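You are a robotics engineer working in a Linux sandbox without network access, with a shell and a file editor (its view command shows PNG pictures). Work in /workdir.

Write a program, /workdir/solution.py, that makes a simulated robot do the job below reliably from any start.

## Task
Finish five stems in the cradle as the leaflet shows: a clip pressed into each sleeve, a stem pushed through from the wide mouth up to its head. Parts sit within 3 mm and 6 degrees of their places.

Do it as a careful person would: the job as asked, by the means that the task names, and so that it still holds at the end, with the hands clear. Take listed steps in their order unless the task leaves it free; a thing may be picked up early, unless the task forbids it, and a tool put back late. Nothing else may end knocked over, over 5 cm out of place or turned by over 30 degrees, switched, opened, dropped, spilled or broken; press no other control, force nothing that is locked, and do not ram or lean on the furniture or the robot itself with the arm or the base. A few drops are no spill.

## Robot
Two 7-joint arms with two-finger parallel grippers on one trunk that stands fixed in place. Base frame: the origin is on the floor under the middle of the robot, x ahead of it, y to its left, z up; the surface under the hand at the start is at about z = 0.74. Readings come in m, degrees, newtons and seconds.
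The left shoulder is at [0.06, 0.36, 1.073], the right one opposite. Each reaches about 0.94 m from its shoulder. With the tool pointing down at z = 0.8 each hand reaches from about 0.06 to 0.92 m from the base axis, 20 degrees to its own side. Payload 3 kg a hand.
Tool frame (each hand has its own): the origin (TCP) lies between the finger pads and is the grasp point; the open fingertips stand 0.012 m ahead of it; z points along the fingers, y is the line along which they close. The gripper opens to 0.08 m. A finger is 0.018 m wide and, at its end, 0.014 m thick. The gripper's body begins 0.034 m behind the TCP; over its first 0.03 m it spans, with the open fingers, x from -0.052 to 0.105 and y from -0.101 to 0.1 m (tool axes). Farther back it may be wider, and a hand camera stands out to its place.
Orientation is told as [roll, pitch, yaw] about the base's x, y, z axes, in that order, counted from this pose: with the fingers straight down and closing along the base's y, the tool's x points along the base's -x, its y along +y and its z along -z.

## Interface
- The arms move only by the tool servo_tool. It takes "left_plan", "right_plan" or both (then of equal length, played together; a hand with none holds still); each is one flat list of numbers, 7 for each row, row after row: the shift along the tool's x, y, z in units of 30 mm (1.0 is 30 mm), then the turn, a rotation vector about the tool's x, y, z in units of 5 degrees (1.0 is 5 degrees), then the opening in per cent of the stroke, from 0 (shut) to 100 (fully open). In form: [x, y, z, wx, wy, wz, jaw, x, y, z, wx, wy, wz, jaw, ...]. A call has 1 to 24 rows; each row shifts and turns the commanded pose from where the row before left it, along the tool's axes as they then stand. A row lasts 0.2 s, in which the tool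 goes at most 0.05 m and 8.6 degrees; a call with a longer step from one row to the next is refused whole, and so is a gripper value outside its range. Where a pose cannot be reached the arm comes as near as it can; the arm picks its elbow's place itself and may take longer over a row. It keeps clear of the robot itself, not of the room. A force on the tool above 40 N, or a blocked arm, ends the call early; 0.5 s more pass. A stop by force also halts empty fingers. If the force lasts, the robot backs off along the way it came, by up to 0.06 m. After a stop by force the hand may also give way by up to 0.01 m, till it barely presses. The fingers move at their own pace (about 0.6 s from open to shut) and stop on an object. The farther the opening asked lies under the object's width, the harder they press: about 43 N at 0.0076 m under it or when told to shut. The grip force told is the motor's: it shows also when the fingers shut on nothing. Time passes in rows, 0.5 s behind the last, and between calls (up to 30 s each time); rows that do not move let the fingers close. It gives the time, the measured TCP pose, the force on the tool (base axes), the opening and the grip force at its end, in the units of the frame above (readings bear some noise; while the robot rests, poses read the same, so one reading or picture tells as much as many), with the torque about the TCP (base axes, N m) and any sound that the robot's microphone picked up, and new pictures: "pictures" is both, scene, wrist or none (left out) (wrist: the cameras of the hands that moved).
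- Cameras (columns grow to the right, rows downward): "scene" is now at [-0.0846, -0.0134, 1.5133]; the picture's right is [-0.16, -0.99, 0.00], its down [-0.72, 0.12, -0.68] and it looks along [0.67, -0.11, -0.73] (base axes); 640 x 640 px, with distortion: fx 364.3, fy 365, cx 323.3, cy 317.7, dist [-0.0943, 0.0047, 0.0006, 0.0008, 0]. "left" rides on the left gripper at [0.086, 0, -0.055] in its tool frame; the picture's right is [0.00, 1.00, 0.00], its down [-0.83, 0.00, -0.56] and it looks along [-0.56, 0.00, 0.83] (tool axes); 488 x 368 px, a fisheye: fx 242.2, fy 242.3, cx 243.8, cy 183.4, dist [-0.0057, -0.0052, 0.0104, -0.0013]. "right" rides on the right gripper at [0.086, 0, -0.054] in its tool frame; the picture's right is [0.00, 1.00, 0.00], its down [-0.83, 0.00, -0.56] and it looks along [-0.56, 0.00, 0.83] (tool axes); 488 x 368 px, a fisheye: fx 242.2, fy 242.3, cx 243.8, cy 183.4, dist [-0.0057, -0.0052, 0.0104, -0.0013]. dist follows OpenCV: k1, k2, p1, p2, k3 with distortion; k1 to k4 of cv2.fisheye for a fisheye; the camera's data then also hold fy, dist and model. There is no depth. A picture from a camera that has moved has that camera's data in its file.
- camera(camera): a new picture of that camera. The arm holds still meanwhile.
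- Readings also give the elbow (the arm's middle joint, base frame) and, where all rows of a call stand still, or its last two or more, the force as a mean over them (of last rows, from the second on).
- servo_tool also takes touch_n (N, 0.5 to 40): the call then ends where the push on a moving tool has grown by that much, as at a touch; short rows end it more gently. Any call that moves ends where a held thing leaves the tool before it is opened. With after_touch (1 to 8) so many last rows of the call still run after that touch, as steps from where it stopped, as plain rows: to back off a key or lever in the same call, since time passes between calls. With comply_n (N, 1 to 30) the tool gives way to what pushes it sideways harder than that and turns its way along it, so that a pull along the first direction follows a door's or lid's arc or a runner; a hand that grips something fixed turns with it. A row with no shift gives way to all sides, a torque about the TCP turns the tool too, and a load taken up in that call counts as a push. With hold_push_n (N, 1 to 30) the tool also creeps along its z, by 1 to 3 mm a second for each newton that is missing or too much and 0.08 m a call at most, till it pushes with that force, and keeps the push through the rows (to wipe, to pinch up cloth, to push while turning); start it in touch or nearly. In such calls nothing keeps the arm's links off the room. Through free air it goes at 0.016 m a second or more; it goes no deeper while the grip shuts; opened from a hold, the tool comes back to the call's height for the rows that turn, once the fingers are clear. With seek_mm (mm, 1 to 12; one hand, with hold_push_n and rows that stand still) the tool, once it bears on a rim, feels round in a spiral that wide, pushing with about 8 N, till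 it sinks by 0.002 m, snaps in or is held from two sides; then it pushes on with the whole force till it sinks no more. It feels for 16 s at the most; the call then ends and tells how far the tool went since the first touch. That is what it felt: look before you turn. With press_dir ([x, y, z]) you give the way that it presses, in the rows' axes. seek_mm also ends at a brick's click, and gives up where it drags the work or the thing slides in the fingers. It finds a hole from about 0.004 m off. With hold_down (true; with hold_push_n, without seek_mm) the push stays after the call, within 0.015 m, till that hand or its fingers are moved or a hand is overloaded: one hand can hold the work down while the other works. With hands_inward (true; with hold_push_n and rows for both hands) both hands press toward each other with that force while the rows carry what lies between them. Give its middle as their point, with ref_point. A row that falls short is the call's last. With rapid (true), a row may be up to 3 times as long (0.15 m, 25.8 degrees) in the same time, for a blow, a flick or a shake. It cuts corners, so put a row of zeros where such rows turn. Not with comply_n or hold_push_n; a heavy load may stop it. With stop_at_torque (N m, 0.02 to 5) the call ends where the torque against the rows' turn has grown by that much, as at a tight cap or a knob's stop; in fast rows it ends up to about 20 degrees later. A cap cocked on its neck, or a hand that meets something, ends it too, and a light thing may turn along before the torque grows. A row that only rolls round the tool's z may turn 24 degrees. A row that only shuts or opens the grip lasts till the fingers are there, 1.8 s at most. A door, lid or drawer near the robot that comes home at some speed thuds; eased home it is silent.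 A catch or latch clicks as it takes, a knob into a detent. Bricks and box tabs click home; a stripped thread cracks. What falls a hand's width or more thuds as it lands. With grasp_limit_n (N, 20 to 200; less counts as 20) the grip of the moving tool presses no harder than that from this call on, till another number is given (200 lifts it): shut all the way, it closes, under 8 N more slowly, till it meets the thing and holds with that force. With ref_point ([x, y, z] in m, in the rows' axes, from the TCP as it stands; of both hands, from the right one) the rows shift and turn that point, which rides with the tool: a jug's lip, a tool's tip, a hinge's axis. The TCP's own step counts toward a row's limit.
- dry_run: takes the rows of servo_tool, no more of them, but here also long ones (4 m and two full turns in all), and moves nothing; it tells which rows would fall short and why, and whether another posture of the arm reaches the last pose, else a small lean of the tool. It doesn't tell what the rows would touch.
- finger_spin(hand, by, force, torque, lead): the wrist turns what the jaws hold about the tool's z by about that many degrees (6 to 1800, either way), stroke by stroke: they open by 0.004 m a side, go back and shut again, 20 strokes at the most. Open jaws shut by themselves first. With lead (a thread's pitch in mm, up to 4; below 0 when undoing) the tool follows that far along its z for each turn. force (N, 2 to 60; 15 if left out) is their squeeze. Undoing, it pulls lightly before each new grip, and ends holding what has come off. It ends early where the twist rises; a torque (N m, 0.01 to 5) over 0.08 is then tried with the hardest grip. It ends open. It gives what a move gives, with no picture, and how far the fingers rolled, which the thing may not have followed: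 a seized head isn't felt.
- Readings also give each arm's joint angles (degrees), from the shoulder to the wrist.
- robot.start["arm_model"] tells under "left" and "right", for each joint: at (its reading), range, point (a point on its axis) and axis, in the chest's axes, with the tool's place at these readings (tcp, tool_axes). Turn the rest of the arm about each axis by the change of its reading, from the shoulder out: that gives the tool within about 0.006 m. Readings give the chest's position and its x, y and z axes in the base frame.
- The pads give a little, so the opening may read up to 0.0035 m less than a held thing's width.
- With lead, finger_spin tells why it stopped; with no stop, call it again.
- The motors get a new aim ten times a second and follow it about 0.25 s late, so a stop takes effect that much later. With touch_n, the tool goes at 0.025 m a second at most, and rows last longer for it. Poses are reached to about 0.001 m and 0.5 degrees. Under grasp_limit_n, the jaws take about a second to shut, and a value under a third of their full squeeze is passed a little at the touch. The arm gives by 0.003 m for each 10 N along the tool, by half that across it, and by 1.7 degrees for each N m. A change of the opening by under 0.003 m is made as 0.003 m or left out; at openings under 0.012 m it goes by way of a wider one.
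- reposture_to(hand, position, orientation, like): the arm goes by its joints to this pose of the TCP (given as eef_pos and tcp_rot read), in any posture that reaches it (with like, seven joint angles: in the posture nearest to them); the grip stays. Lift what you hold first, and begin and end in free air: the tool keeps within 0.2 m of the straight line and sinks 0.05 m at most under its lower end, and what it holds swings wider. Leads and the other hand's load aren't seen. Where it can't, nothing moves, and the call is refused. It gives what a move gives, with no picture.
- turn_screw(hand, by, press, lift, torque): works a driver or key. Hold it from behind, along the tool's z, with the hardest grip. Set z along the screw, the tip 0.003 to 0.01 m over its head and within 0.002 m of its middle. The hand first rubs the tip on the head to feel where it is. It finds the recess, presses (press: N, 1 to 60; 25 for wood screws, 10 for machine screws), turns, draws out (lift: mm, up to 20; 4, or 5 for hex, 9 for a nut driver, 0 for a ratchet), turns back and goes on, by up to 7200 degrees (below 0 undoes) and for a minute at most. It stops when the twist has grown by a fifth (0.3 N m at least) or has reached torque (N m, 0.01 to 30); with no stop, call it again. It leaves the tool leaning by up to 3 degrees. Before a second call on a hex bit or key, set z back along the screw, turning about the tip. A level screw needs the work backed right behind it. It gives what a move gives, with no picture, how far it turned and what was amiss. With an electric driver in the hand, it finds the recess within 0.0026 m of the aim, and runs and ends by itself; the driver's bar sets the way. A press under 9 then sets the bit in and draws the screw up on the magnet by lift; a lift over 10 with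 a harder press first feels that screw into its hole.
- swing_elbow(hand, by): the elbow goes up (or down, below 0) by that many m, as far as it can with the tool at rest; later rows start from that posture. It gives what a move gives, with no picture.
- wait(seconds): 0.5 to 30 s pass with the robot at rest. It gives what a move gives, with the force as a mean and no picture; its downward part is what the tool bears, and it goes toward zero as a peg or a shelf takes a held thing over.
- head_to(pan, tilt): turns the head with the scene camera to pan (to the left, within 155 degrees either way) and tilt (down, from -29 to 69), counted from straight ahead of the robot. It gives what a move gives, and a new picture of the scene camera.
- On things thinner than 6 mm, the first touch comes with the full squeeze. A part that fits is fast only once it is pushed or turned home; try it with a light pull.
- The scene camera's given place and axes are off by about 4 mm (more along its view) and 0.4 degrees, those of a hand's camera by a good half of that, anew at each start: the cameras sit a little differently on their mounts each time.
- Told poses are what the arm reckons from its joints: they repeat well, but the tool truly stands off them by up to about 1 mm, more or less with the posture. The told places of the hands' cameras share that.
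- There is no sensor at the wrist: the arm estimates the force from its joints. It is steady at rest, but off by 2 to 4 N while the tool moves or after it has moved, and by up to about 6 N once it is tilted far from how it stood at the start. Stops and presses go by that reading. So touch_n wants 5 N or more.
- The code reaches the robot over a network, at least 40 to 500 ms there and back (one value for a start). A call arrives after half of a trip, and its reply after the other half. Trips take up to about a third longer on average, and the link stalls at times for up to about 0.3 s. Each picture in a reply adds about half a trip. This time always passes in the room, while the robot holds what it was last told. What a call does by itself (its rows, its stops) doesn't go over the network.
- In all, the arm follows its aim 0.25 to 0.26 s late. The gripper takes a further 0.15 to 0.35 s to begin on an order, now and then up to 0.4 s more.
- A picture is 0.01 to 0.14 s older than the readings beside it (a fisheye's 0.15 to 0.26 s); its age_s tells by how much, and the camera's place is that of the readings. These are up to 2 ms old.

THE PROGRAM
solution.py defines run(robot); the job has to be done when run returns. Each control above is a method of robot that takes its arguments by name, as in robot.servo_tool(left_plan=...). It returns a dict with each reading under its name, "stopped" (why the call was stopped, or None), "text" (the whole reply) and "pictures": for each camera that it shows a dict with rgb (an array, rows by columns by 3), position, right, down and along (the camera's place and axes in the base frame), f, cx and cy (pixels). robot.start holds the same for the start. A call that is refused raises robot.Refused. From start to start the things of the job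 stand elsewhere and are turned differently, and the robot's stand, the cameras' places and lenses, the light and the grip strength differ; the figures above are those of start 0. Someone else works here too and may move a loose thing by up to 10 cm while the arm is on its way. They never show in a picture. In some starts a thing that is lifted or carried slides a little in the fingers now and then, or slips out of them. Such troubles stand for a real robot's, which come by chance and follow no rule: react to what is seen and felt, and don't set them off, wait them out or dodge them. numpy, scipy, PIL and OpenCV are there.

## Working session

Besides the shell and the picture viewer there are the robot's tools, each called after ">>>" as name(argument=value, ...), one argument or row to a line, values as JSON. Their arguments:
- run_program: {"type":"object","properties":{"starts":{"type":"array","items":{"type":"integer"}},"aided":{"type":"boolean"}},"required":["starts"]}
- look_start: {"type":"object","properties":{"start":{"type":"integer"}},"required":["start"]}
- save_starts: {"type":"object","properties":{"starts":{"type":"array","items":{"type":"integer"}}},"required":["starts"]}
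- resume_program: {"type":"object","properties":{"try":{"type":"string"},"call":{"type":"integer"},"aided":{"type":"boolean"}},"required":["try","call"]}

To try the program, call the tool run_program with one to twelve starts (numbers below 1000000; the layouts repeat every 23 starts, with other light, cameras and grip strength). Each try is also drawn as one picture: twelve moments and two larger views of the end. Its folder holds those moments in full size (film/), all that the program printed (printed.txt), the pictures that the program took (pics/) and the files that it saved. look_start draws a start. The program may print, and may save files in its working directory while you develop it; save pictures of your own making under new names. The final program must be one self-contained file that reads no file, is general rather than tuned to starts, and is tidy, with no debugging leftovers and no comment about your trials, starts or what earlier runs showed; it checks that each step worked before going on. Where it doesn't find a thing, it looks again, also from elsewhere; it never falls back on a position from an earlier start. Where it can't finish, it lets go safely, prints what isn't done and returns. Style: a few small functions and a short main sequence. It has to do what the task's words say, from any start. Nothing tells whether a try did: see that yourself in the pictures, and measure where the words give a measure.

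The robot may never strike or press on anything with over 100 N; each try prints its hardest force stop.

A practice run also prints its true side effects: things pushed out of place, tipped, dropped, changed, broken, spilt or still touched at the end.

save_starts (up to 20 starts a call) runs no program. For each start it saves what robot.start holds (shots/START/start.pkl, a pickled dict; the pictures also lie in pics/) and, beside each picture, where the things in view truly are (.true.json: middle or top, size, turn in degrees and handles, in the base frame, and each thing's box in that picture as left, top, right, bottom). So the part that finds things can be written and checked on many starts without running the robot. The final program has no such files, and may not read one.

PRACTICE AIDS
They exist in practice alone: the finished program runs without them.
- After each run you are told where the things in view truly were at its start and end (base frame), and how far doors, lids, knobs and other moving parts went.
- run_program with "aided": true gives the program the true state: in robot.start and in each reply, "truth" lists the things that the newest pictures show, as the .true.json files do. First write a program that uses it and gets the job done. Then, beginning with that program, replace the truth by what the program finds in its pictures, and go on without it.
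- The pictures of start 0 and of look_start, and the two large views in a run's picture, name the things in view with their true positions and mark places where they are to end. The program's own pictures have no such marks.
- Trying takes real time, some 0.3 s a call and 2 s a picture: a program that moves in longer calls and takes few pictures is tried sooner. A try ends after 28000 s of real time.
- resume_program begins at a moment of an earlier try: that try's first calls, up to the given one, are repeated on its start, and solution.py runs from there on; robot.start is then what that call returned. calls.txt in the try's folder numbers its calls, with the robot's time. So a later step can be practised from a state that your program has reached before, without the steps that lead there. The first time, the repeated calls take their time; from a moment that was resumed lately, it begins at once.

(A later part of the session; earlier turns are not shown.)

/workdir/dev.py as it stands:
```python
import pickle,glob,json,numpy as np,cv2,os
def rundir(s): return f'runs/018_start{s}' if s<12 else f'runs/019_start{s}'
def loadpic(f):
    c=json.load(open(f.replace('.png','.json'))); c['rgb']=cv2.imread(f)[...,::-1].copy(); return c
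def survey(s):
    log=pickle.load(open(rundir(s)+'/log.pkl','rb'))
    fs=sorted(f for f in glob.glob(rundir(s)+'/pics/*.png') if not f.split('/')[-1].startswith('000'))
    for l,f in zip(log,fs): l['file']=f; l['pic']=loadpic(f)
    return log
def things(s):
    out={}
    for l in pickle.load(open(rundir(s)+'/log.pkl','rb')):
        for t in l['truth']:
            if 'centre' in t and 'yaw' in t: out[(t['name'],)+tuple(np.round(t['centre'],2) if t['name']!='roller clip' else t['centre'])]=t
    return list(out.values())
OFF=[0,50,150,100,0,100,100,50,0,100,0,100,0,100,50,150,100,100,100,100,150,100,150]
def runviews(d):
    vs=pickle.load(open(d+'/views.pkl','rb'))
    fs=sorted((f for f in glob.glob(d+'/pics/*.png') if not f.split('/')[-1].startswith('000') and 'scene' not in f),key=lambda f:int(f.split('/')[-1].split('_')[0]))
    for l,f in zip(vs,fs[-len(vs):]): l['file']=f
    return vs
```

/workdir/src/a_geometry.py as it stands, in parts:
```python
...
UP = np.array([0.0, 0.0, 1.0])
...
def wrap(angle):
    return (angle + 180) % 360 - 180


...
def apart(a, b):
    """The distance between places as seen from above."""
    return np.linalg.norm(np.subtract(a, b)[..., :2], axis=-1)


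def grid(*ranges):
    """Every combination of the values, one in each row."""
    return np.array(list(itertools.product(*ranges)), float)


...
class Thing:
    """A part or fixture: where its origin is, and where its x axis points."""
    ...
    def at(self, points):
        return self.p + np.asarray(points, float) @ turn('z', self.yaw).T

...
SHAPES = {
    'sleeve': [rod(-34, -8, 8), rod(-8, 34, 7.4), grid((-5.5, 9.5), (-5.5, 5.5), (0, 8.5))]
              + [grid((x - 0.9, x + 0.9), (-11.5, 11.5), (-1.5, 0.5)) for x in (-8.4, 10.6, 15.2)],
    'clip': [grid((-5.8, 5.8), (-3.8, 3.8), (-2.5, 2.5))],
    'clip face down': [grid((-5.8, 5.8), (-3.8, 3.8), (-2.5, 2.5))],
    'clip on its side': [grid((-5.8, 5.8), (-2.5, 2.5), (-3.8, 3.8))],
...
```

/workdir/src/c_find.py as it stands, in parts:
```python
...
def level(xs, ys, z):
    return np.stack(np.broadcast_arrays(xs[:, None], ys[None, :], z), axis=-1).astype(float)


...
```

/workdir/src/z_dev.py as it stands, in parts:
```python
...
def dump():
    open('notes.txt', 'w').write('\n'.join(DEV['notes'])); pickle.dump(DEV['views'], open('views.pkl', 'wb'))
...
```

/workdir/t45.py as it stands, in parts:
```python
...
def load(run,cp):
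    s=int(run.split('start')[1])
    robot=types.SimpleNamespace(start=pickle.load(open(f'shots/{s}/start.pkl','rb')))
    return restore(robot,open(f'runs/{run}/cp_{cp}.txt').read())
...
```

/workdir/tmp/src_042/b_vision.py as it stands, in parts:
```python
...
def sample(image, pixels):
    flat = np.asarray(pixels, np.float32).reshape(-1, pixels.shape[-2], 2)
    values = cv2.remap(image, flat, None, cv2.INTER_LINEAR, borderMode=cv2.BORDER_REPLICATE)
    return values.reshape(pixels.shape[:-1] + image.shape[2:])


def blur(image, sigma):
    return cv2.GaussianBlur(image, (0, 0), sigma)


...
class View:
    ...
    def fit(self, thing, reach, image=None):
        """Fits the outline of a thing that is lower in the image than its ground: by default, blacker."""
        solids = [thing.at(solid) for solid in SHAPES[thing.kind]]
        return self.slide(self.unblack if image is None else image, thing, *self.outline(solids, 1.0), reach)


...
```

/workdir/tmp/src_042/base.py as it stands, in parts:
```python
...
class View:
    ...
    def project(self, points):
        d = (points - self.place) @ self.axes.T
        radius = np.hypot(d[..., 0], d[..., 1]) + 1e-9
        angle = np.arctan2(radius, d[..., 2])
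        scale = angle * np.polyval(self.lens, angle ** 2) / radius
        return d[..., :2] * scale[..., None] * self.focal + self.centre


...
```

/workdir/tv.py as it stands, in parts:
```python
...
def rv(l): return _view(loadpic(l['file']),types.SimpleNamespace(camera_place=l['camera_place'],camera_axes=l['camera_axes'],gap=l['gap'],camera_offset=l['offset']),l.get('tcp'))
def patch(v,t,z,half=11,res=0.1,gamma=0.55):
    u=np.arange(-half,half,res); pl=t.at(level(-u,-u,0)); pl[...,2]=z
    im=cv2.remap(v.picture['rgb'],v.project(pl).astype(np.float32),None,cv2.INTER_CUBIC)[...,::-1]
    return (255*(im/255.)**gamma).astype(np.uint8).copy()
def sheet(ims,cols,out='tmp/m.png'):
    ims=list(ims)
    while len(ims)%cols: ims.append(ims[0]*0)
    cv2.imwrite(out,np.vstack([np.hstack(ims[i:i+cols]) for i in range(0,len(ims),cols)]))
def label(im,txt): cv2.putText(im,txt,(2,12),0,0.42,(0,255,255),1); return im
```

```bash
cd /workdir && cat src/z_dev.py tv.py tmp/cp.py | cut -c1-260; cat build.sh tmp/f.sh; ls runs | tail -20; ls
```

```text
# ================================================================ DEV ONLY
import pickle, time, base64, zlib
np.set_printoptions(precision=1, suppress=True, linewidth=170)
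DEV = dict(calls=0, truth=[], log=[], views=[], notes=[])
def note(*a):
    DEV['notes'].append(f"[{DEV['calls']}] " + ' '.join(map(str, a)))
def say(*a):
    note(*a); print(DEV['notes'][-1])
class Proxy:
    def __init__(self, robot):
        self.r = robot; self.start = robot.start; self.Refused = robot.Refused
    def __getattr__(self, name):
        f = getattr(self.r, name)
        def call(**k):
            reply = f(**k); DEV['calls'] += 1
            if name == 'camera':
                DEV['truth'] = reply.get('truth') or []
                DEV['views'].append(dict(call=DEV['calls'], hand=k['camera'], truth=DEV['truth'], tag=DEV.get('tag')))
            else:
                h = k.get('hand') or ('left' if 'left_plan' in k else 'right')
                heard = [l for l in reply['text'].split('\n') if 'heard' in l or 'reach' in l]
                note(h[0], len(k.get(h + '_plan', [])) // 7, np.array(reply[h + '_eef_pos']) * 1000, np.array(reply[h + '_tcp_rot']), 'F', np.array(reply[h + '_contact_force']),
                     'gap %.1f' % (reply[h + '_finger_gap'] * 1000), 'J', np.array(reply[h + '_joint angles']).round().astype(int), {a: b for a, b in k.items() if 'plan' not in a} or '', reply['stopped'] or '', heard or '')
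            return reply
        return call
TRUE_NAME = dict(slee='bare sleeve', clip='roller clip', stem='bare stem')
def true_of(part):
    ts = [t for t in DEV['truth'] if t['name'] == TRUE_NAME[part.kind[:4]]]
    if not ts: return None
    mid = part.at([101.5, 0, 0]) if part.kind == 'stem' else part.p
    t = min(ts, key=lambda t: apart(np.array(t['centre']) * 1000, mid))
    return Thing(part.kind, np.array(t['centre']) * 1000, t['yaw'], t)
def versus(part):
    t = true_of(part)
    if t is None: return f'{part.kind} {part.p} {part.yaw:.0f} s{part.score:.2f} no truth'
    return f'{part.kind} {part.p} {part.yaw:.0f} s{part.score:.2f} err {part.p - t.p} {wrap(part.yaw - t.yaw):.0f}'
_look = Hand.look
def _logged_look(self):
    v = _look(self); DEV['views'][-1].update(gap=self.gap, tcp=self.p, offset=np.zeros(3), camera_place=self.camera_place.copy(), camera_axes=self.camera_axes); return v
Hand.look = _logged_look
def dump():
    open('notes.txt', 'w').write('\n'.join(DEV['notes'])); pickle.dump(DEV['views'], open('views.pkl', 'wb'))
def traced(name, describe, loud=False, tag=None):
    f = globals()[name]
    def g(*a, **k):
        if tag: DEV['tag'] = tag(*a)
        t0 = time.time()
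        try: r = f(*a, **k)
        except Mishap: say('## MISHAP in', name); raise
        (say if loud else note)('##', name, describe(r, *a), f'{time.time() - t0:.0f}s')
        if tag: DEV['tag'] = None
        return r
    globals()[name] = g
traced('inspect', lambda r, rig, part, *a: versus(r[0]) + ' ' + r[1].name if r[0] else f'GONE {part.kind} {part.p} {part.score:.2f}', tag=lambda rig, part, *a: part.kind[:4])
traced('plan', lambda m, rig, part, goals, *a: f'{m.cost:.1f} {m.hand.name} {m.grasp.angles} o{m.grasp.opening:.0f} -> {"GOAL" if m.goal in goals else m.goal.kind} {m.goal.p} {m.goal.yaw:.0f}')
traced('take', lambda r, rig, m: f'{r} gap {m.hand.gap:.1f}')
traced('in_hand', lambda r, view, m: versus(r) + f' shift {m.goal.local(r.p - view.tcp + m.end[0])}')
traced('seat_sleeve', lambda r, rig, ss: str([s.seat.p[1].round(1) for s in ss[:1]]) +  ' '.join(f'{versus(s.sleeve)} true {true_of(s.sleeve) and true_of(s.sleeve).p}' for s in ss if s.sleeve))
traced('press_clip', lambda r, rig, ss: ' '.join(f'snap {s.seat.p}' for s in ss if s.clip))
traced('insert_stem', lambda *a: 'done')
traced('recover', lambda *a: '')
traced('check_sleeves', lambda r, rig: str([s.sleeve and s.seat.local(s.sleeve.p)[:2].round(1).tolist() for s in rig.bench.stations]))
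STEPS.update(sleeve=seat_sleeve, clip=press_clip, stem=insert_stem)
def tr(name, near):
    ts = [t for t in DEV['truth'] if t['name'] == name]
    if not ts: return 'none'
    t = min(ts, key=lambda t: np.linalg.norm(np.array(t.get('pivot', t['centre'])) * 1000 - near))
    return f"{np.array(t['pivot']) * 1000} bend {t['now']} ax {t['axis']}" if 'pivot' in t else f"{np.array(t['centre']) * 1000} y{t['yaw']} t{t['tilt']} z{t['foot_top_z']}"
def allstems():
    return ' | '.join(f"{(np.array(t['centre'])*1000).round().astype(int)} y{t['yaw']:.0f} t{t['tilt']}" for t in sorted([t for t in DEV['truth'] if t['name'] == 'bare stem'], key=lambda t: -t['centre'][1]))
traced('choose_stem', lambda r, rig, *a: f"n{len(rig.bench.loose('stem'))} " + (f"mid {r[0].at([101.5, 0, 0])} {r[0].yaw:.1f} s{r[0].score:.2f} level {r[1]}" if r[0] else 'NONE') + f" true {allstems()}", tag=lambda *a: 'stem')
traced('fetch_stem', lambda m, rig, sl: f"{m.cost:.1f} {m.end[1]} short {-stem_in(sl).local(m.goal.p)[0]:.0f}")
traced('set_aside', lambda r, *a: f'{r}')
traced('roll_stem', lambda *a: '', loud=True)
traced('set_upright', lambda *a: '', loud=True)
traced('comb_tip', lambda *a: '', loud=True)
traced('put_back', lambda *a: '')
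traced('swing_stem', lambda r, *a: f'{r}')
traced('thread', lambda r, rig, m, sl, *a: f'head {stem_in(sl).local(m.carried(HEAD))}')
traced('push_on', lambda r, m, sl, *a: f'head {stem_in(sl).local(m.carried(HEAD))}')
traced('steady', lambda r, rig, sl: f'{rig.left.p} {rig.left.angles}')
traced('feed', lambda r, hand, sl, to, *a: f'{r} {sl.local(hand.p - to)}')

traced('enter', lambda r, *a: f'{r}')
traced('sight_tip', lambda r, *a: f"{r[0]} {r[1]} felt {a[1].carried(HINGE)} head {a[1].carried(HEAD)} true {tr('white tip', r[0])} | {tr('bare stem', r[0] - [0, 101, 0])} | {tr('bare sleeve', a[2].p)} bend {wrap(bearing(r[1] - r[0]) - 90):.0f}", tag=lambda *a
traced('sight_head', lambda r, rig, sl, *a: f"short {r[1]:.1f} flat {r[2]} mid {r[0].at([101.5, 0, 0])} {r[0].yaw:.1f} s{r[0].score:.2f} true {tr('bare stem', r[0].at([101.5, 0, 0]))} sleeve {tr('bare sleeve', sl.p)}", tag=lambda *a: 'head')
def checkpoint(rig):
    B = rig.bench; tup = lambda t: t and (t.kind, t.p, float(t.yaw), float(t.score))
    st = dict(hands=[{k: v for k, v in h.__dict__.items() if k != 'robot'} for h in rig.hands], cradle=tup(B.cradle),
              things=list(map(tup, B.things)), stations=[(tup(s.seat), tup(s.sleeve), s.clip, s.stem) for s in B.stations], leaflet=B.leaflet, fixed=B.fixed, in_the_way=B.in_the_way, calls=DEV['calls'])
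    open(f"cp_{DEV['calls']}.txt", 'w').write(base64.b64encode(zlib.compress(pickle.dumps(st), 9)).decode())
def restore(robot, text):
    st = pickle.loads(zlib.decompress(base64.b64decode(text))); rig = Rig.__new__(Rig); rig.hands = []
    for d in st['hands']:
        h = Hand.__new__(Hand); h.snaps = 0; h.swivel = 0; h.__dict__.update(d); h.camera_place = h.camera_place + h.__dict__.pop('camera_offset', 0); h.robot = robot; rig.hands.append(h)
    rig.left, rig.right = rig.hands; rig.bench = B = Bench(); B.cradle = Thing(*st['cradle']); DEV['calls'] = st['calls']
    B.things = [Thing(*t) for t in st['things']]
    if 'stations' in st: B.stations = [Station(Thing(*a), b and Thing(*b), c, d) for a, b, c, d in st['stations']]
    else:
        sl = sorted([Thing(*t) for t in st['seated'] if t[0] == 'sleeve'], key=lambda t: -t.p[0])
        B.stations = [Station(Thing('sleeve', B.cradle.at([x, 0, 35.5]), B.cradle.yaw + 90), replace(s, p=s.p + 0.5 * UP), True) for x, s in zip((90, 45, 0, -45, -90), sl)]
    B.leaflet, B.fixed, B.in_the_way = st['leaflet'], st['fixed'], st['in_the_way']
    return rig

_missing = missing
def missing(bench):
    if 'rig' in DEV and not any(h.holds() for h in DEV['rig'].hands) and DEV.get('cp') != DEV['calls']: checkpoint(DEV['rig']); DEV['cp'] = DEV['calls']
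    return _missing(bench)
_Rig_init = Rig.__init__
def _init(self, robot):
    if 'CP' in globals() and robot.start['t'] > 1:
        self.__dict__.update(restore(robot, CP).__dict__); self.survey = lambda: None
        for k in self.hands: k.read(robot.start); k.sync()
    else: _Rig_init(self, robot)
    DEV['rig'] = self
Rig.__init__ = _init
_run = run
def run(robot):
    t0 = time.time()
    try: _run(Proxy(robot))
    finally:
        if DEV.get('final', True) and 'rig' in DEV:
            try:
                DEV['rig'].look_down(DEV['rig'].bench.cradle.at([0, 30, 0]), [220, 250]); DEV['rig'].park(DEV['rig'].left); DEV['rig'].park(DEV['rig'].right)
                for n in ('bare sleeve', 'roller clip', 'bare stem'):
                    note('## END', n, ' | '.join(f"{(np.array(t['centre'])*1000).round().astype(int)} y{t['yaw']:.0f} t{t['tilt']}" for t in sorted([t for t in DEV['truth'] if t['name'] == n], key=lambda t: -t['centre'][0])))
            except Exception as e: note('## END failed', e)
        say('## real', int(time.time() - t0)); dump()
_press = Hand.press
def _logged_press(self):
    p0 = self.p; r = _press(self); note('## press', r, p0); return r
Hand.press = _logged_press
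traced('drag', lambda r, rig, m: '')
from dev import *
import time,types
exec(''.join(open(f).read() for f in ['src/a_geometry.py','src/b_vision.py']+(['src/c_find.py'] if os.path.exists('src/c_find.py') else [])))
np.set_printoptions(precision=1,suppress=True,linewidth=170)
OFFS=pickle.load(open('tmp/offs.pkl','rb'))
_st={}
def fakehand(s,name,gap,off=None):
    if s not in _st: _st[s]=pickle.load(open(f'shots/{s}/start.pkl','rb'))
    st=_st[s]; p=np.array(st[name+'_eef_pos'])*1000; R=turn('xyz',st[name+'_tcp_rot'])@FINGERS_DOWN
    cp,ca=camera_pose(st['pictures'][name])
    return types.SimpleNamespace(camera_place=R.T@(cp-p),camera_axes=ca@R,gap=gap,camera_offset=OFFS[s,name] if off is None else off)
def _view(pic,h,tcp=None):
    place,axes=camera_pose(pic)
    if tcp is None: tcp=place-axes.T@h.camera_axes@h.camera_place
    h.camera_place=h.camera_place+h.camera_offset
    return View(pic,h,tcp)
def mk(s,l,off=None): return _view(l['pic'],fakehand(s,l['hand'],l['gap'],off))
def truth(l,name): return [Thing(name,np.array(t['centre'])*1000,t['yaw']) for t in l['truth'] if t['name']==name]
def rv(l): return _view(loadpic(l['file']),types.SimpleNamespace(camera_place=l['camera_place'],camera_axes=l['camera_axes'],gap=l['gap'],camera_offset=l['offset']),l.get('tcp'))
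def patch(v,t,z,half=11,res=0.1,gamma=0.55):
    u=np.arange(-half,half,res); pl=t.at(level(-u,-u,0)); pl[...,2]=z
    im=cv2.remap(v.picture['rgb'],v.project(pl).astype(np.float32),None,cv2.INTER_CUBIC)[...,::-1]
    return (255*(im/255.)**gamma).astype(np.uint8).copy()
def sheet(ims,cols,out='tmp/m.png'):
    ims=list(ims)
    while len(ims)%cols: ims.append(ims[0]*0)
    cv2.imwrite(out,np.vstack([np.hstack(ims[i:i+cols]) for i in range(0,len(ims),cols)]))
def label(im,txt): cv2.putText(im,txt,(2,12),0,0.42,(0,255,255),1); return im
CP = 'eNrs3A2Q3GV9B/ANJKEKyjplVDqK22oL2IpXiogQuIUELhASNpAAgUD2kly4YF6W5MJbi64vvMRe7YmrBerLzYgi1dqr1Wp16l2rlLGKOSla2yKeYqcjKh61peA4pffk0O4eEP/PMtPpk+ezMx9uMrf7v/9u/rf7+33nS5rz3/Xwc0p7b9e1jhpeMNi/bePO1iWto8Kf5m/r3zrQGp6/ZWDT0MyXnZs3DrSWzRv+pZ2D23dt2TiwozX8wm27tj
_assemble = assemble
def assemble(rig):
    if DEV['calls'] != 871: return _assemble(rig)
    st = rig.bench.stations[1]; st.stem = False
    sight_head(rig, st.sleeve, 0)
    st.stem = True
    view = rig.look_down(st.sleeve.p, [150]); say('## after', tr('bare sleeve', st.sleeve.p), tr('bare stem', st.sleeve.p + [0, 50, 0]))
#!/bin/bash
# build.sh [dev files...]
cd /workdir; cat src/a_geometry.py src/b_vision.py src/c_find.py src/d_arms.py src/e_plan.py src/f_job.py $(ls src/g_*.py src/h_*.py src/i_*.py 2>/dev/null) "$@" > solution.py; python -c "import solution" && wc -l solution.py
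f () 
{ 
    awk -v a=$2 -v b=$3 '{n=substr($1,2)+0; if(n>=a&&n<=b)print}' runs/$1/notes.txt | sed 's/J \[[^]]*\]//' | cut -c1-200
}
031_start14
032_start14
033_start14
034_start14
035_start14
036_start14
037_start14
038_start14
039_start14
040_start14
041_start10
041_start2
041_start4
041_start7
042_start10
042_start2
043_start2
044_start15
044_start4
044_start7
build.sh
calib_dev.py
calib_dev2.py
calib_dev3.py
dev.py
exp_head.py
geo.py
lib0.py
lib1.py
mkcp.py
mont.py
pics
runs
shots
solution.py
src
start0
sub.py
t1.py
t10.py
t11.py
t12.py
t13.py
t14.py
t15.py
t16.py
t17.py
t18.py
t19.py
t2.py
t20.py
t21.py
t22.py
t23.py
t24.py
t25.py
t26.py
t27.py
t28.py
t29.py
t3.py
t30.py
t31.py
t32.py
t33.py
t34.py
t35.py
t36.py
t37.py
t38.py
t4.py
t40.py
t41.py
t42.py
t43.py
t44.py
t45.py
t46.py
t47.py
t5.py
t6.py
t7.py
t8.py
t9.py
t_cal.py
tmp
tv.py
up.py
```

```bash
cd /workdir && cat > t48.py <<'EOF'
from tv import *
import collections
data=[]
for run in sorted(glob.glob('runs/0[1234]*_start*')):
  if not os.path.exists(run+'/views.pkl'): continue
  try: ls=runviews(run)
  except Exception as e: continue
  for l in ls:
    if l.get('tag')=='clip' and 'camera_place' in l and l.get('truth'):
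        try: v=rv(l)
        except Exception as e: continue
        ts=[t for t in l['truth'] if t['name']=='roller clip']
        if not ts: continue
        t=min(ts,key=lambda t:apart(np.array(t['centre'])*1000,v.place)); p=np.array(t['centre'])*1000
        if apart(p,v.place)>14 or v.place[2]-p[2]>210 or p[2]>765: continue
        h=round((t['foot_top_z'][1]-t['foot_top_z'][0])*1000); z=740 if t['foot_top_z'][0]<0.745 else 748
        true='end' if h>10 else 'side' if t['tilt']>45 and t['tilt']<135 else 'down' if t['tilt']>135 else 'clip'
        data.append(dict(run=run,call=l['call'],true=true,p=p,z=z,yaw=t['yaw'],l=l))
print(collections.Counter(d['true'] for d in data))
pickle.dump(data,open('tmp/clips.pkl','wb'))
EOF
time python t48.py
```

```text
Counter({'clip': 131, 'end': 19, 'side': 5, 'down': 3})
real	0m3.195s
user	0m3.295s
sys	0m0.092s
```

```bash
cd /workdir && cat > t49.py <<'EOF'
from tv import *
data=pickle.load(open('tmp/clips.pkl','rb'))
ims=[]
sel=[d for d in data if d['true']!='clip'][::1]+[d for d in data if d['true']=='clip'][::5]
for d in sel[:56]:
    v=rv(d['l']); t=Thing('c',d['p'],d['yaw'])
    ims.append(label(patch(v,t,d['z']+4,half=14,res=0.16),f"{d['true']} {d['run'][5:]}:{d['call']} {v.place[2]-d['p'][2]:.0f}"))
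sheet(ims,8)
EOF
python t49.py
```

```text
(no output)
```

View /workdir/tmp/m.png

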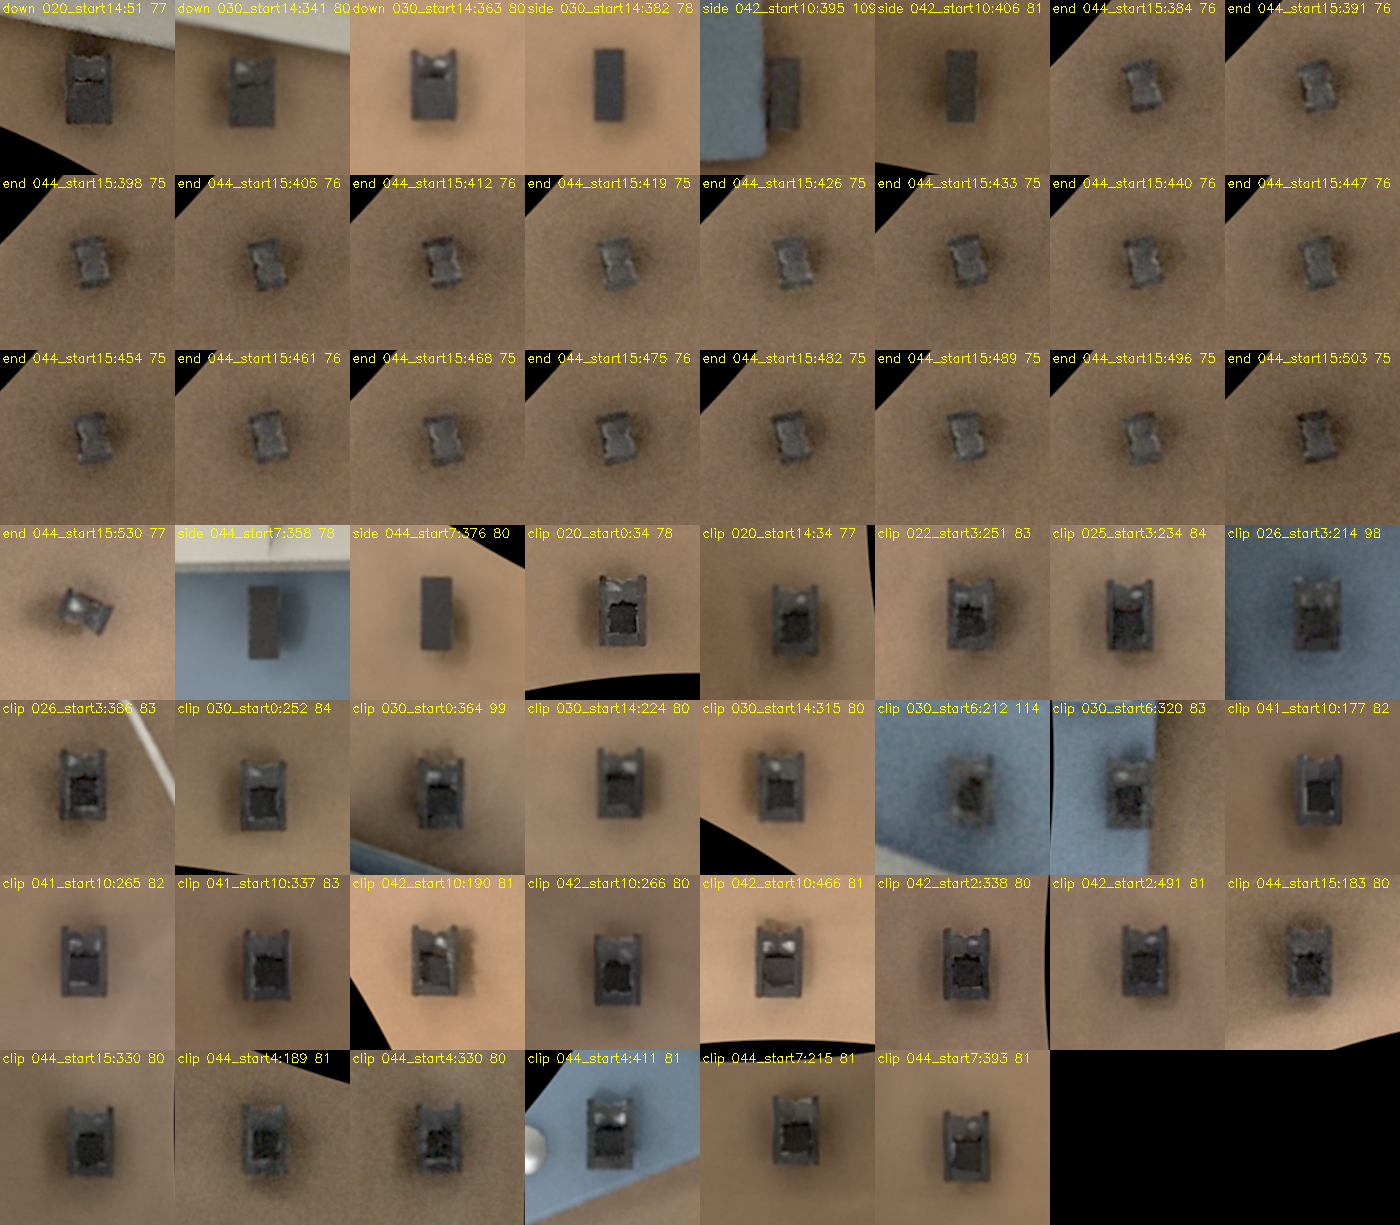

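```bash
cd /workdir && cat > t50.py <<'EOF'
from tv import *
import collections, sys
from multiprocessing import Pool
data=pickle.load(open('tmp/clips.pkl','rb'))
def one(a):
    d,(cl,cw)=a
    rs=np.random.RandomState(d['call'])
    v=rv(d['l']); seen=Thing('clip',np.r_[d['p'][:2]+rs.uniform(-.7,.7,2),d['z']+2.5],0)
    c=Thing('c',seen.p,0).at(grid(range(-2,3),range(-2,3),[2]))
    w0=np.median(sample(v.warmth,v.project(c)))
    im=cl*v.light+cw*np.abs(v.warmth-0.1)
    fits=[max((v.fit(Thing(kind, seen.p + rise * UP, spin), [3, 3, 15],im) for spin in range(-75, 90, 30)), key=score_of) for kind, rise in (('clip face down', 0), ('clip on its side', 1.3), ('clip on its end', 3.3))]
    k=dict(clip=0,down=0,side=1,end=2)[d['true']]
    s=np.array([f.score for f in fits])
    return d['true'],s[k]-np.delete(s,k).max(),apart(fits[k].p,d['p']),abs(wrap(2*(fits[k].yaw-d['yaw']))/2),s[k],w0
for par in ((1,.6),(.6,1),(.5,1.5),(.3,1.5),(0.2,2),(0,2)):
    with Pool(8) as P: R=P.map(one,[(d,par) for d in data])
    print(par)
    for k in ('clip','down','side','end'):
        r=np.array([x[1:] for x in R if x[0]==k])
        print('  ',k,'margin',np.percentile(r[:,0],[0,3,50]).round(2).tolist(),'err',np.percentile(r[:,1],[50,97,100]).round(2).tolist(),'yaw',np.percentile(r[:,2],[50,97,100]).round(1).tolist(),'s',np.percentile(r[:,3],[0,50]).round(2).tolist(),'w',np.percentile(r[:,4],[0,50,100]).round(2).tolist())
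EOF
nproc; time python t50.py
```

```text
2
(1, 0.6)
   clip margin [-0.16, -0.11, 0.02] err [0.97, 2.31, 5.06] yaw [1.9, 26.2, 88.9] s [0.0, 0.59] w [-0.05, 0.08, 0.63]
   down margin [-0.12, -0.11, 0.04] err [0.78, 1.79, 1.85] yaw [0.8, 2.7, 2.8] s [0.55, 0.57] w [0.09, 0.13, 0.17]
   side margin [-0.0, 0.0, 0.07] err [0.71, 1.46, 1.46] yaw [2.1, 2.3, 2.3] s [0.54, 0.62] w [0.06, 0.07, 0.26]
   end margin [0.14, 0.14, 0.16] err [0.76, 1.01, 1.02] yaw [13.7, 41.2, 71.6] s [0.45, 0.49] w [0.12, 0.15, 0.25]
(0.6, 1)
   clip margin [-0.12, -0.09, 0.04] err [0.94, 1.65, 2.3] yaw [2.4, 5.0, 70.0] s [0.0, 0.51] w [-0.05, 0.08, 0.63]
   down margin [-0.12, -0.11, 0.1] err [0.88, 1.88, 1.94] yaw [1.1, 3.2, 3.3] s [0.48, 0.51] w [0.09, 0.13, 0.17]
   side margin [-0.03, -0.02, 0.07] err [0.66, 1.48, 1.49] yaw [2.4, 2.9, 2.9] s [0.48, 0.53] w [0.06, 0.07, 0.26]
   end margin [0.11, 0.12, 0.15] err [0.68, 0.96, 0.96] yaw [13.5, 41.6, 72.8] s [0.44, 0.47] w [0.12, 0.15, 0.25]
(0.5, 1.5)
   clip margin [-0.12, -0.09, 0.07] err [0.89, 1.65, 2.63] yaw [2.9, 16.5, 85.3] s [0.0, 0.55] w [-0.05, 0.08, 0.63]
   down margin [-0.14, -0.13, 0.09] err [0.92, 1.93, 1.99] yaw [1.0, 3.3, 3.4] s [0.52, 0.58] w [0.09, 0.13, 0.17]
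   side margin [-0.04, -0.02, 0.09] err [0.6, 1.56, 1.57] yaw [2.5, 3.5, 3.7] s [0.52, 0.59] w [0.06, 0.07, 0.26]
   end margin [0.12, 0.14, 0.17] err [0.59, 0.93, 0.97] yaw [13.7, 35.6, 59.4] s [0.49, 0.56] w [0.12, 0.15, 0.25]
(0.3, 1.5)
   clip margin [-0.14, -0.09, 0.07] err [0.89, 1.69, 2.62] yaw [3.0, 16.7, 85.5] s [0.0, 0.48] w [-0.05, 0.08, 0.63]
   down margin [-0.15, -0.14, 0.05] err [1.09, 1.99, 2.05] yaw [1.2, 4.7, 4.9] s [0.45, 0.52] w [0.09, 0.13, 0.17]
   side margin [-0.05, -0.03, 0.06] err [0.52, 1.62, 1.65] yaw [4.0, 4.4, 4.4] s [0.45, 0.52] w [0.06, 0.07, 0.26]
   end margin [0.11, 0.12, 0.15] err [0.58, 0.87, 0.95] yaw [13.9, 35.5, 58.5] s [0.42, 0.51] w [0.12, 0.15, 0.25]
(0.2, 2)
   clip margin [-0.19, -0.11, 0.08] err [0.94, 1.91, 2.7] yaw [3.5, 16.1, 87.3] s [0.0, 0.53] w [-0.05, 0.08, 0.63]
   down margin [-0.18, -0.17, 0.03] err [1.12, 2.02, 2.08] yaw [0.4, 5.6, 5.9] s [0.49, 0.58] w [0.09, 0.13, 0.17]
   side margin [-0.04, -0.03, 0.07] err [0.51, 1.62, 1.64] yaw [3.7, 5.1, 5.2] s [0.49, 0.56] w [0.06, 0.07, 0.26]
   end margin [0.12, 0.13, 0.17] err [0.56, 0.86, 0.95] yaw [14.4, 35.8, 58.0] s [0.46, 0.6] w [0.12, 0.15, 0.25]
(0, 2)
   clip margin [-0.21, -0.12, 0.06] err [0.95, 2.0, 2.7] yaw [3.9, 10.7, 87.3] s [0.0, 0.47] w [-0.05, 0.08, 0.63]
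   down margin [-0.2, -0.19, -0.01] err [1.25, 2.08, 2.13] yaw [3.0, 6.9, 7.2] s [0.42, 0.52] w [0.09, 0.13, 0.17]
   side margin [-0.05, -0.04, 0.05] err [0.57, 1.65, 1.68] yaw [3.9, 5.6, 5.8] s [0.41, 0.49] w [0.06, 0.07, 0.26]
   end margin [0.11, 0.11, 0.15] err [0.57, 1.04, 1.09] yaw [14.6, 44.4, 73.5] s [0.4, 0.56] w [0.12, 0.15, 0.25]
real	1m4.510s
user	1m43.450s
sys	0m23.839s
```

```bash
cd /workdir && cat > t50.py <<'EOF'
from tv import *
import collections, sys
data=pickle.load(open('tmp/clips.pkl','rb'))
R=[];ims=[]
for d in data:
    rs=np.random.RandomState(d['call'])
    v=rv(d['l']); seen=Thing('clip',np.r_[d['p'][:2]+rs.uniform(-.7,.7,2),d['z']+2.5],0)
    u=np.arange(-12,12.1,.25)
    px=v.project(seen.at(level(u,u,3)))
    im=blur(sample(0.5*v.light+1.5*np.abs(v.warmth-0.1),px),1.5)
    r=np.hypot(*np.meshgrid(u,u))
    tint=blur(sample(np.abs(v.warmth-0.1),px),2)
    light=blur(sample(v.light,px),2)
    out=[]
    for I in (tint,im):
        lo,hi=np.percentile(I[r<3],70),np.median(I[(r>7.5)&(r<9)])
        m=cv2.morphologyEx(np.uint8(I<(lo+hi)/2),cv2.MORPH_OPEN,np.ones((9,9)))
        n,lab=cv2.connectedComponents(m); b=np.uint8(lab==lab[48,48])*(lab[48,48]>0)
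        if b.any():
            (cx,cy),sides,ang=cv2.minAreaRect(np.argwhere(b).astype(np.float32)); out+= [b.sum()/16,max(sides)/4,min(sides)/4]
        else: out+=[0,0,0]
    R.append((d['true'],d['run'],d['call'],out))
for k in ('clip','down','side','end'):
    r=np.array([x[3] for x in R if x[0]==k]); print(k); print(np.percentile(r,[0,2,10,50,90,98,100],axis=0).round(1))
print([(x[1],x[2],np.round(x[3],1)) for x in R if x[0]=='clip' and not 70<x[3][3]<115])
EOF
time python t50.py
```

```text
clip
[[ 62.6   9.5   3.4  63.2  10.    7. ]
 [ 65.5  10.    7.   66.7  10.    7. ]
 [ 68.8  10.2   7.2  71.6  10.2   7.2]
 [ 75.9  10.7   7.5  75.9  10.5   7.6]
 [ 82.1  11.2   8.   84.5  11.2   8.3]
 [144.   19.8  10.8 172.8  18.2  12.4]
 [217.9  24.   16.  259.6  27.3  15. ]]
down
[[66.1 10.1  7.1 67.3 10.2  7.2]
 [66.5 10.2  7.2 68.2 10.3  7.2]
 [68.3 10.3  7.2 71.6 10.5  7.3]
 [77.4 10.9  7.6 89.  11.5  7.7]
 [85.3 11.4  8.  94.6 14.1  8.2]
 [86.9 11.4  8.1 95.8 14.6  8.3]
 [87.2 11.5  8.1 96.1 14.8  8.3]]
side
[[ 53.2  11.    5.   53.4  11.2   5.1]
 [ 53.3  11.    5.   53.8  11.2   5.2]
 [ 53.8  11.1   5.   55.3  11.2   5.2]
 [ 58.6  11.4   5.1  61.2  11.4   5.5]
 [192.8  18.8  10.8  75.7  11.8   6.9]
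 [264.4  22.8  13.8  78.   12.    7. ]
 [282.2  23.7  14.5  78.6  12.    7. ]]
end
[[36.   8.1  5.  42.2  8.3  5.5]
 [36.3  8.1  5.  42.2  8.3  5.6]
 [37.   8.2  5.2 42.3  8.4  5.7]
 [39.7  8.4  5.3 44.2  8.6  5.8]
 [44.5  8.8  5.9 48.6  8.9  6.8]
 [49.4  9.   6.3 52.7  8.9  7.1]
 [51.9  9.   6.5 54.4  9.   7.2]]
[('runs/020_start0', 38, array([138.5,  20. ,   7.7, 149.3,  20.3,   8.2])), ('runs/020_start0', 42, array([ 62.6,  20.7,   3.4, 247.5,  27.3,  11.9])), ('runs/020_start0', 50, array([159.2,  18. ,   9.2, 259.6,  24. ,  13.5])), ('runs/022_start3', 281, array([71.1, 11. ,  7.3, 66.2, 10.3,  7.2])), ('runs/025_start3', 287, array([66.3, 10. ,  7.3, 66.4, 10.1,  7.2])), ('runs/026_start3', 240, array([70.5, 10.8,  7.4, 69.8, 10.8,  7.3])), ('runs/030_start14', 224, array([68.3, 10.3,  7.3, 69.4, 10.2,  7.4])), ('runs/030_start14', 265, array([68. , 10.4,  7.1, 68.2, 10.5,  7.1])), ('runs/030_start14', 402, array([64.4, 10. ,  7. , 66.9, 10.3,  7. ])), ('runs/030_start6', 223, array([69.9, 10.4,  7.5, 68.2, 10.1,  7.6])), ('runs/041_start10', 171, array([67.4, 10.2,  7.3, 69.2, 10.2,  7.5])), ('runs/041_start10', 202, array([77.2, 11. ,  7.6, 66.9, 10.5,  7.5])), ('runs/041_start10', 270, array([66.2, 10.3,  7. , 69.4, 10.5,  7.1])), ('runs/041_start10', 296, array([100.1,  11. ,  10.2, 160.8,  15.2,  12.6])), ('runs/042_start10', 377, array([152.2,  19.6,  14.1, 190.8,  16.8,  15. ])), ('runs/044_start4', 411, array([72.8, 10.9,  7.4, 63.2, 10.4,  7.3])), ('runs/044_start7', 272, array([217.9,  24. ,  16. , 130.8,  16.8,  12.2]))]
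real	0m2.307s
user	0m2.468s
sys	0m0.092s
```

```bash
cd /workdir && cat > t50.py <<'EOF'
from tv import *
import collections, sys
data=pickle.load(open('tmp/clips.pkl','rb'))
def overlay(view, grey, kind, ground):
    """The pose in which a clip's top covers most of what is grey and least of what is not, and by how much."""
    x, y, z = SHAPES[kind][0].max(axis=0)
    top = grid(np.linspace(-x, x, 25)[1::2], np.linspace(-y, y, 17)[1::2], [z])
    shifts, best = grid(np.arange(-3.5, 3.6, 0.5), np.arange(-3.5, 3.6, 0.5), [z]), []
    for yaw in range(0, 180, 10):
        covered = sample(grey, view.project(Thing(kind, ground, yaw).at(top) + shifts[:, None])).mean(axis=1) * x * y
        best.append(Thing(kind, ground + shifts[covered.argmax()], yaw, covered.max()))
    return max(best, key=score_of)
def test(tw,tl):
  R=[]
  for d in data:
    rs=np.random.RandomState(d['call'])
    v=view=rv(d['l']); seen=Thing('clip',np.r_[d['p'][:2]+rs.uniform(-1.5,1.5,2),d['z']+2.5],0)
    middle = view.project(seen.at(grid(range(-2,3), range(-2,3), [2])))
    warmth, light = np.median(sample(view.warmth, middle)), np.percentile(sample(view.light, middle), 80)
    grey=np.clip(2 - 2*np.maximum(np.abs(blur(view.warmth,.7) - warmth) / tw, (view.light - light) / tl), -1, 1).astype(np.float32)
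    fits=[overlay(v,grey,k,seen.p-2.5*UP) for k in ('clip face down','clip on its side','clip on its end')]
    k=dict(clip=0,down=0,side=1,end=2)[d['true']]
    s=np.array([f.score for f in fits]); f=v.fit(fits[k],[1,1,8])
    ye=lambda f:abs(wrap(2*(f.yaw-d['yaw']))/2)
    R.append((d['true'],s[k]-np.delete(s,k).max(),apart(fits[k].p,d['p']),ye(fits[k]),apart(f.p,d['p']),ye(f),f.score,s[k]))
    if R[-1][1]<0.5 or R[-1][4]>2 or R[-1][5]>9 and k<2: print('    ',d['run'],d['call'],d['true'],s.round(1),np.round(R[-1][1:],2))
  for k in ('clip','down','side','end'):
        r=np.array([x[1:] for x in R if x[0]==k])
        print('  ',k,'margin',np.percentile(r[:,0],[0,3,50]).round(2).tolist(),*[np.percentile(r[:,i],[50,97,100]).round(2).tolist() for i in (1,2,3,4)],'s',np.percentile(r[:,5],[0,50]).round(2).tolist(),np.percentile(r[:,6],[0,50]).round(2).tolist())
for par in ((.2,.9),(.25,1.0),(.3,1.0)):
    print(par); test(*par)
EOF
time python t50.py
```

```text
(0.2, 0.9)
     runs/020_start0 38 clip [7.7 6.4 4.1] [1.3 2.8 9.  2.8 9.  0.  7.7]
     runs/020_start0 42 clip [22.  14.5  9.5] [ 7.5  5.8 15.   5.  28.8  0.2 22. ]
     runs/020_start0 50 clip [3.5 4.5 2.6] [-1.   3.2 71.   1.6 62.1  0.3  3.5]
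     runs/022_start3 299 clip [9.8 9.3 9.3] [0.5 0.3 0.  0.5 0.  0.7 9.8]
     runs/030_start0 291 clip [9.2 8.4 9.5] [-0.2  1.6  1.   1.3  0.2  0.7  9.2]
     runs/030_start0 384 clip [12.   9.4  9.2] [ 2.6  2.4  1.   2.2  0.1  0.7 12. ]
     runs/030_start14 265 clip [8.2 8.1 9.4] [-1.2  1.4  0.   0.9  0.3  0.7  8.2]
     runs/030_start14 315 clip [9.5 8.8 9.4] [ 0.1  1.4 10.   1.2  1.9  0.6  9.5]
     runs/030_start14 363 down [7.9 7.8 9.3] [-1.4  0.9  0.   0.8  0.5  0.7  7.9]
     runs/030_start14 382 side [-1.9  4.1  4.1] [-0.   1.3  6.   0.8  0.9  0.8  4.1]
     runs/030_start14 402 clip [6.6 7.8 9.3] [-2.7  1.   6.   1.5  1.3  0.7  6.6]
     runs/030_start6 248 clip [8.9 8.9 9.4] [-0.5  1.2  3.   1.   0.1  0.7  8.9]
     runs/030_start6 275 clip [9.8 8.9 9.3] [0.5 0.4 8.  1.3 1.2 0.6 9.8]
     runs/030_start6 338 clip [6.  6.5 8.3] [-2.2  0.8  1.   0.4  0.5  0.7  6. ]
     runs/030_start6 416 clip [8.5 7.9 9. ] [-0.5  0.3  9.   0.5  1.8  0.6  8.5]
     runs/041_start10 171 clip [7.8 7.1 8.5] [-0.7  0.7  0.   0.9  0.3  0.7  7.8]
     runs/041_start10 235 clip [9.5 8.9 9.3] [0.2 1.1 6.  1.2 1.2 0.7 9.5]
     runs/041_start10 248 clip [8.  7.7 9.3] [-1.2  0.1  2.   0.6  0.3  0.7  8. ]
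     runs/041_start10 270 clip [9.1 8.8 9.3] [-0.2  0.6  0.   0.9  0.   0.7  9.1]
     runs/041_start10 332 clip [9.9 8.9 9.4] [0.5 0.3 1.  0.4 0.5 0.6 9.9]
     runs/041_start10 368 clip [7.6 7.9 9.2] [-1.6  1.2  6.   1.3  1.3  0.6  7.6]
     runs/042_start10 190 clip [8.2 7.4 8.7] [-0.4  0.8  0.   0.6  0.3  0.7  8.2]
     runs/042_start10 248 clip [8.  7.6 9.3] [-1.3  1.1  2.   0.4  0.1  0.7  8.1]
     runs/042_start10 466 clip [8.7 8.1 9.2] [-0.5  1.8  0.   1.4  0.5  0.7  8.7]
     runs/042_start2 156 clip [7.9 7.8 8.9] [-1.   0.2  4.   0.5  1.2  0.7  7.9]
     runs/042_start2 377 clip [8.8 8.3 9.1] [-0.3  0.5 12.   0.3  2.4  0.7  8.8]
     runs/042_start2 404 clip [9.  8.5 8.9] [0.1 1.5 3.  1.2 0.4 0.8 9. ]
     runs/042_start2 497 clip [9.5 8.8 9.3] [ 0.2  0.8 10.   0.8  1.6  0.7  9.5]
     runs/042_start2 606 clip [8.4 8.1 8.9] [-0.5  1.1  0.   0.7  0.4  0.8  8.4]
     runs/044_start15 335 clip [9.4 8.6 9.3] [0.1 0.8 9.  0.7 0.6 0.6 9.3]
     runs/044_start15 375 clip [14.8 12.   9.2] [ 2.8  0.3  8.   0.3 12.1  0.5 14.8]
     runs/044_start15 412 end [14.7 10.   6.6] [-8.   5.3 87.   3.9 82.1  0.1  6.6]
     runs/044_start4 228 clip [9.  8.3 9.2] [-0.2  0.7  7.   0.4  1.2  0.7  9. ]
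     runs/044_start4 335 clip [9.5 8.8 9.2] [0.3 0.5 5.  0.4 0.4 0.7 9.5]
     runs/044_start4 426 clip [9.5 8.7 9.3] [0.2 0.8 1.  0.3 0.2 0.7 9.5]
     runs/044_start7 245 clip [9.3 8.2 9.1] [0.3 1.  1.  0.4 0.2 0.6 9.3]
   clip margin [-2.68, -1.23, 2.08] [1.05, 2.37, 5.83] [1.0, 10.0, 71.0] [0.94, 1.74, 5.02] [0.49, 5.59, 62.11] s [0.0, 0.62] [3.5, 11.75]
   down margin [-1.37, -1.04, 4.1] [0.93, 1.84, 1.9] [1.0, 1.0, 1.0] [0.75, 1.82, 1.89] [0.22, 0.47, 0.49] s [0.55, 0.59] [7.92, 15.28]
   side margin [-0.04, 0.11, 2.99] [1.33, 1.43, 1.44] [2.0, 5.52, 6.0] [0.83, 1.48, 1.49] [0.66, 0.84, 0.86] s [0.6, 0.62] [4.06, 11.21]
   end margin [-8.02, -2.49, 3.0] [0.73, 2.96, 5.32] [13.0, 75.66, 87.0] [0.77, 2.33, 3.86] [12.55, 73.41, 82.1] s [0.13, 0.49] [1.89, 4.91]
(0.25, 1.0)
     runs/020_start0 38 clip [12.2  9.2  6. ] [ 3.   2.7  9.   2.7  9.   0.  12.2]
     runs/020_start0 42 clip [22.  14.5  9.5] [ 7.5  5.8 15.   5.  28.8  0.2 22. ]
     runs/020_start0 50 clip [10.6  8.4  5.3] [ 2.3  4.  51.   2.2 35.8  0.3 10.7]
     runs/030_start0 384 clip [14.3 10.4  9.3] [ 3.9  2.4  1.   2.2  0.1  0.7 14.3]
     runs/030_start14 265 clip [9.4 8.8 9.4] [-0.1  0.6  0.   0.8  0.   0.7  9.4]
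     runs/030_start14 363 down [9.  8.5 9.4] [-0.4  0.9  0.   0.8  0.5  0.7  9. ]
     runs/030_start14 402 clip [8.1 8.4 9.4] [-1.3  1.   6.   1.5  1.3  0.7  8.1]
     runs/030_start6 338 clip [8.3 7.6 8.6] [-0.2  0.8  1.   0.4  0.5  0.7  8.3]
     runs/041_start10 248 clip [9.4 8.6 9.4] [0.  0.1 2.  0.6 0.3 0.7 9.4]
     runs/042_start10 248 clip [9.7 8.4 9.4] [0.3 0.5 8.  0.5 1.2 0.6 9.7]
     runs/044_start15 375 clip [17.3 13.   9.4] [ 4.4  0.5  8.   0.3 12.1  0.5 17.3]
     runs/044_start15 412 end [19.4 12.9  8.5] [-10.8   6.3  83.    4.9  76.6   0.1   8.5]
     runs/044_start15 482 end [6.2 4.8 4.6] [-1.6  0.4 13.   0.7 12.3  0.5  4.6]
     runs/044_start7 358 side [13.5 13.6  9.3] [ 0.2  1.4  1.   1.5  0.1  0.6 13.6]
   clip margin [-1.29, 0.27, 3.7] [0.95, 2.37, 5.83] [1.0, 8.0, 51.0] [0.94, 1.83, 5.02] [0.36, 5.59, 35.82] s [0.0, 0.63] [8.07, 14.07]
   down margin [-0.4, -0.04, 5.57] [0.93, 1.84, 1.9] [1.0, 1.0, 1.0] [0.75, 1.82, 1.89] [0.22, 0.47, 0.49] s [0.55, 0.59] [8.98, 17.4]
   side margin [0.16, 0.21, 1.68] [1.33, 1.43, 1.44] [2.0, 3.76, 4.0] [0.85, 1.48, 1.49] [0.57, 0.69, 0.7] s [0.6, 0.62] [5.35, 12.42]
   end margin [-10.84, -5.85, 2.92] [0.69, 3.44, 6.35] [13.0, 73.82, 83.0] [0.77, 2.81, 4.92] [12.55, 70.88, 76.62] s [0.07, 0.49] [4.64, 6.19]
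(0.3, 1.0)
     runs/020_start0 38 clip [15.3 11.   7.3] [ 4.3  2.6  9.   2.6  9.   0.  15.3]
     runs/020_start0 42 clip [22.  14.5  9.5] [ 7.5  4.1  5.   4.2 15.   0.2 22. ]
     runs/020_start0 50 clip [15.5 10.9  7.2] [ 4.6  4.  51.   2.2 35.8  0.3 15.5]
     runs/030_start0 384 clip [16.  11.2  9.3] [ 4.9  1.9  1.   2.1  0.1  0.7 16. ]
     runs/030_start14 402 clip [9.4 8.9 9.4] [0.  1.  6.  1.5 1.3 0.7 9.4]
     runs/042_start10 395 side [13.9 13.8  9.4] [-0.1  1.3  2.   1.4  0.7  0.6 13.8]
     runs/044_start15 375 clip [19.  13.7  9.5] [ 5.3  0.5  8.   0.3 12.1  0.5 19. ]
     runs/044_start15 412 end [21.5 14.1  9.3] [-12.2   6.   73.    5.3  72.6   0.2   9.3]
     runs/044_start15 482 end [11.7  8.2  6.4] [-5.4  0.4 13.   0.7 12.3  0.5  6.4]
     runs/044_start15 489 end [9.7 8.  7.4] [-2.3  0.4 13.   0.8 14.1  0.5  7.4]
     runs/044_start7 358 side [16.2 14.   9.4] [-2.2  1.4  1.   1.5  0.1  0.6 14.1]
   clip margin [0.03, 2.19, 4.8] [0.96, 2.02, 4.11] [1.0, 6.2, 51.0] [0.94, 1.83, 4.22] [0.36, 5.59, 35.82] s [0.0, 0.63] [9.43, 15.97]
   down margin [1.07, 1.38, 6.29] [1.19, 1.85, 1.9] [1.0, 1.0, 1.0] [0.75, 1.82, 1.89] [0.13, 0.21, 0.22] s [0.55, 0.59] [10.45, 18.88]
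   side margin [-2.19, -1.94, 1.12] [1.33, 1.43, 1.44] [2.0, 3.76, 4.0] [0.85, 1.48, 1.49] [0.57, 0.69, 0.7] s [0.6, 0.62] [6.39, 13.23]
   end margin [-12.2, -8.51, 2.74] [0.69, 3.28, 6.02] [13.0, 69.22, 73.0] [0.77, 2.98, 5.3] [12.55, 69.03, 72.58] s [0.16, 0.49] [6.22, 7.22]
real	0m29.974s
user	0m30.011s
sys	0m0.160s
```

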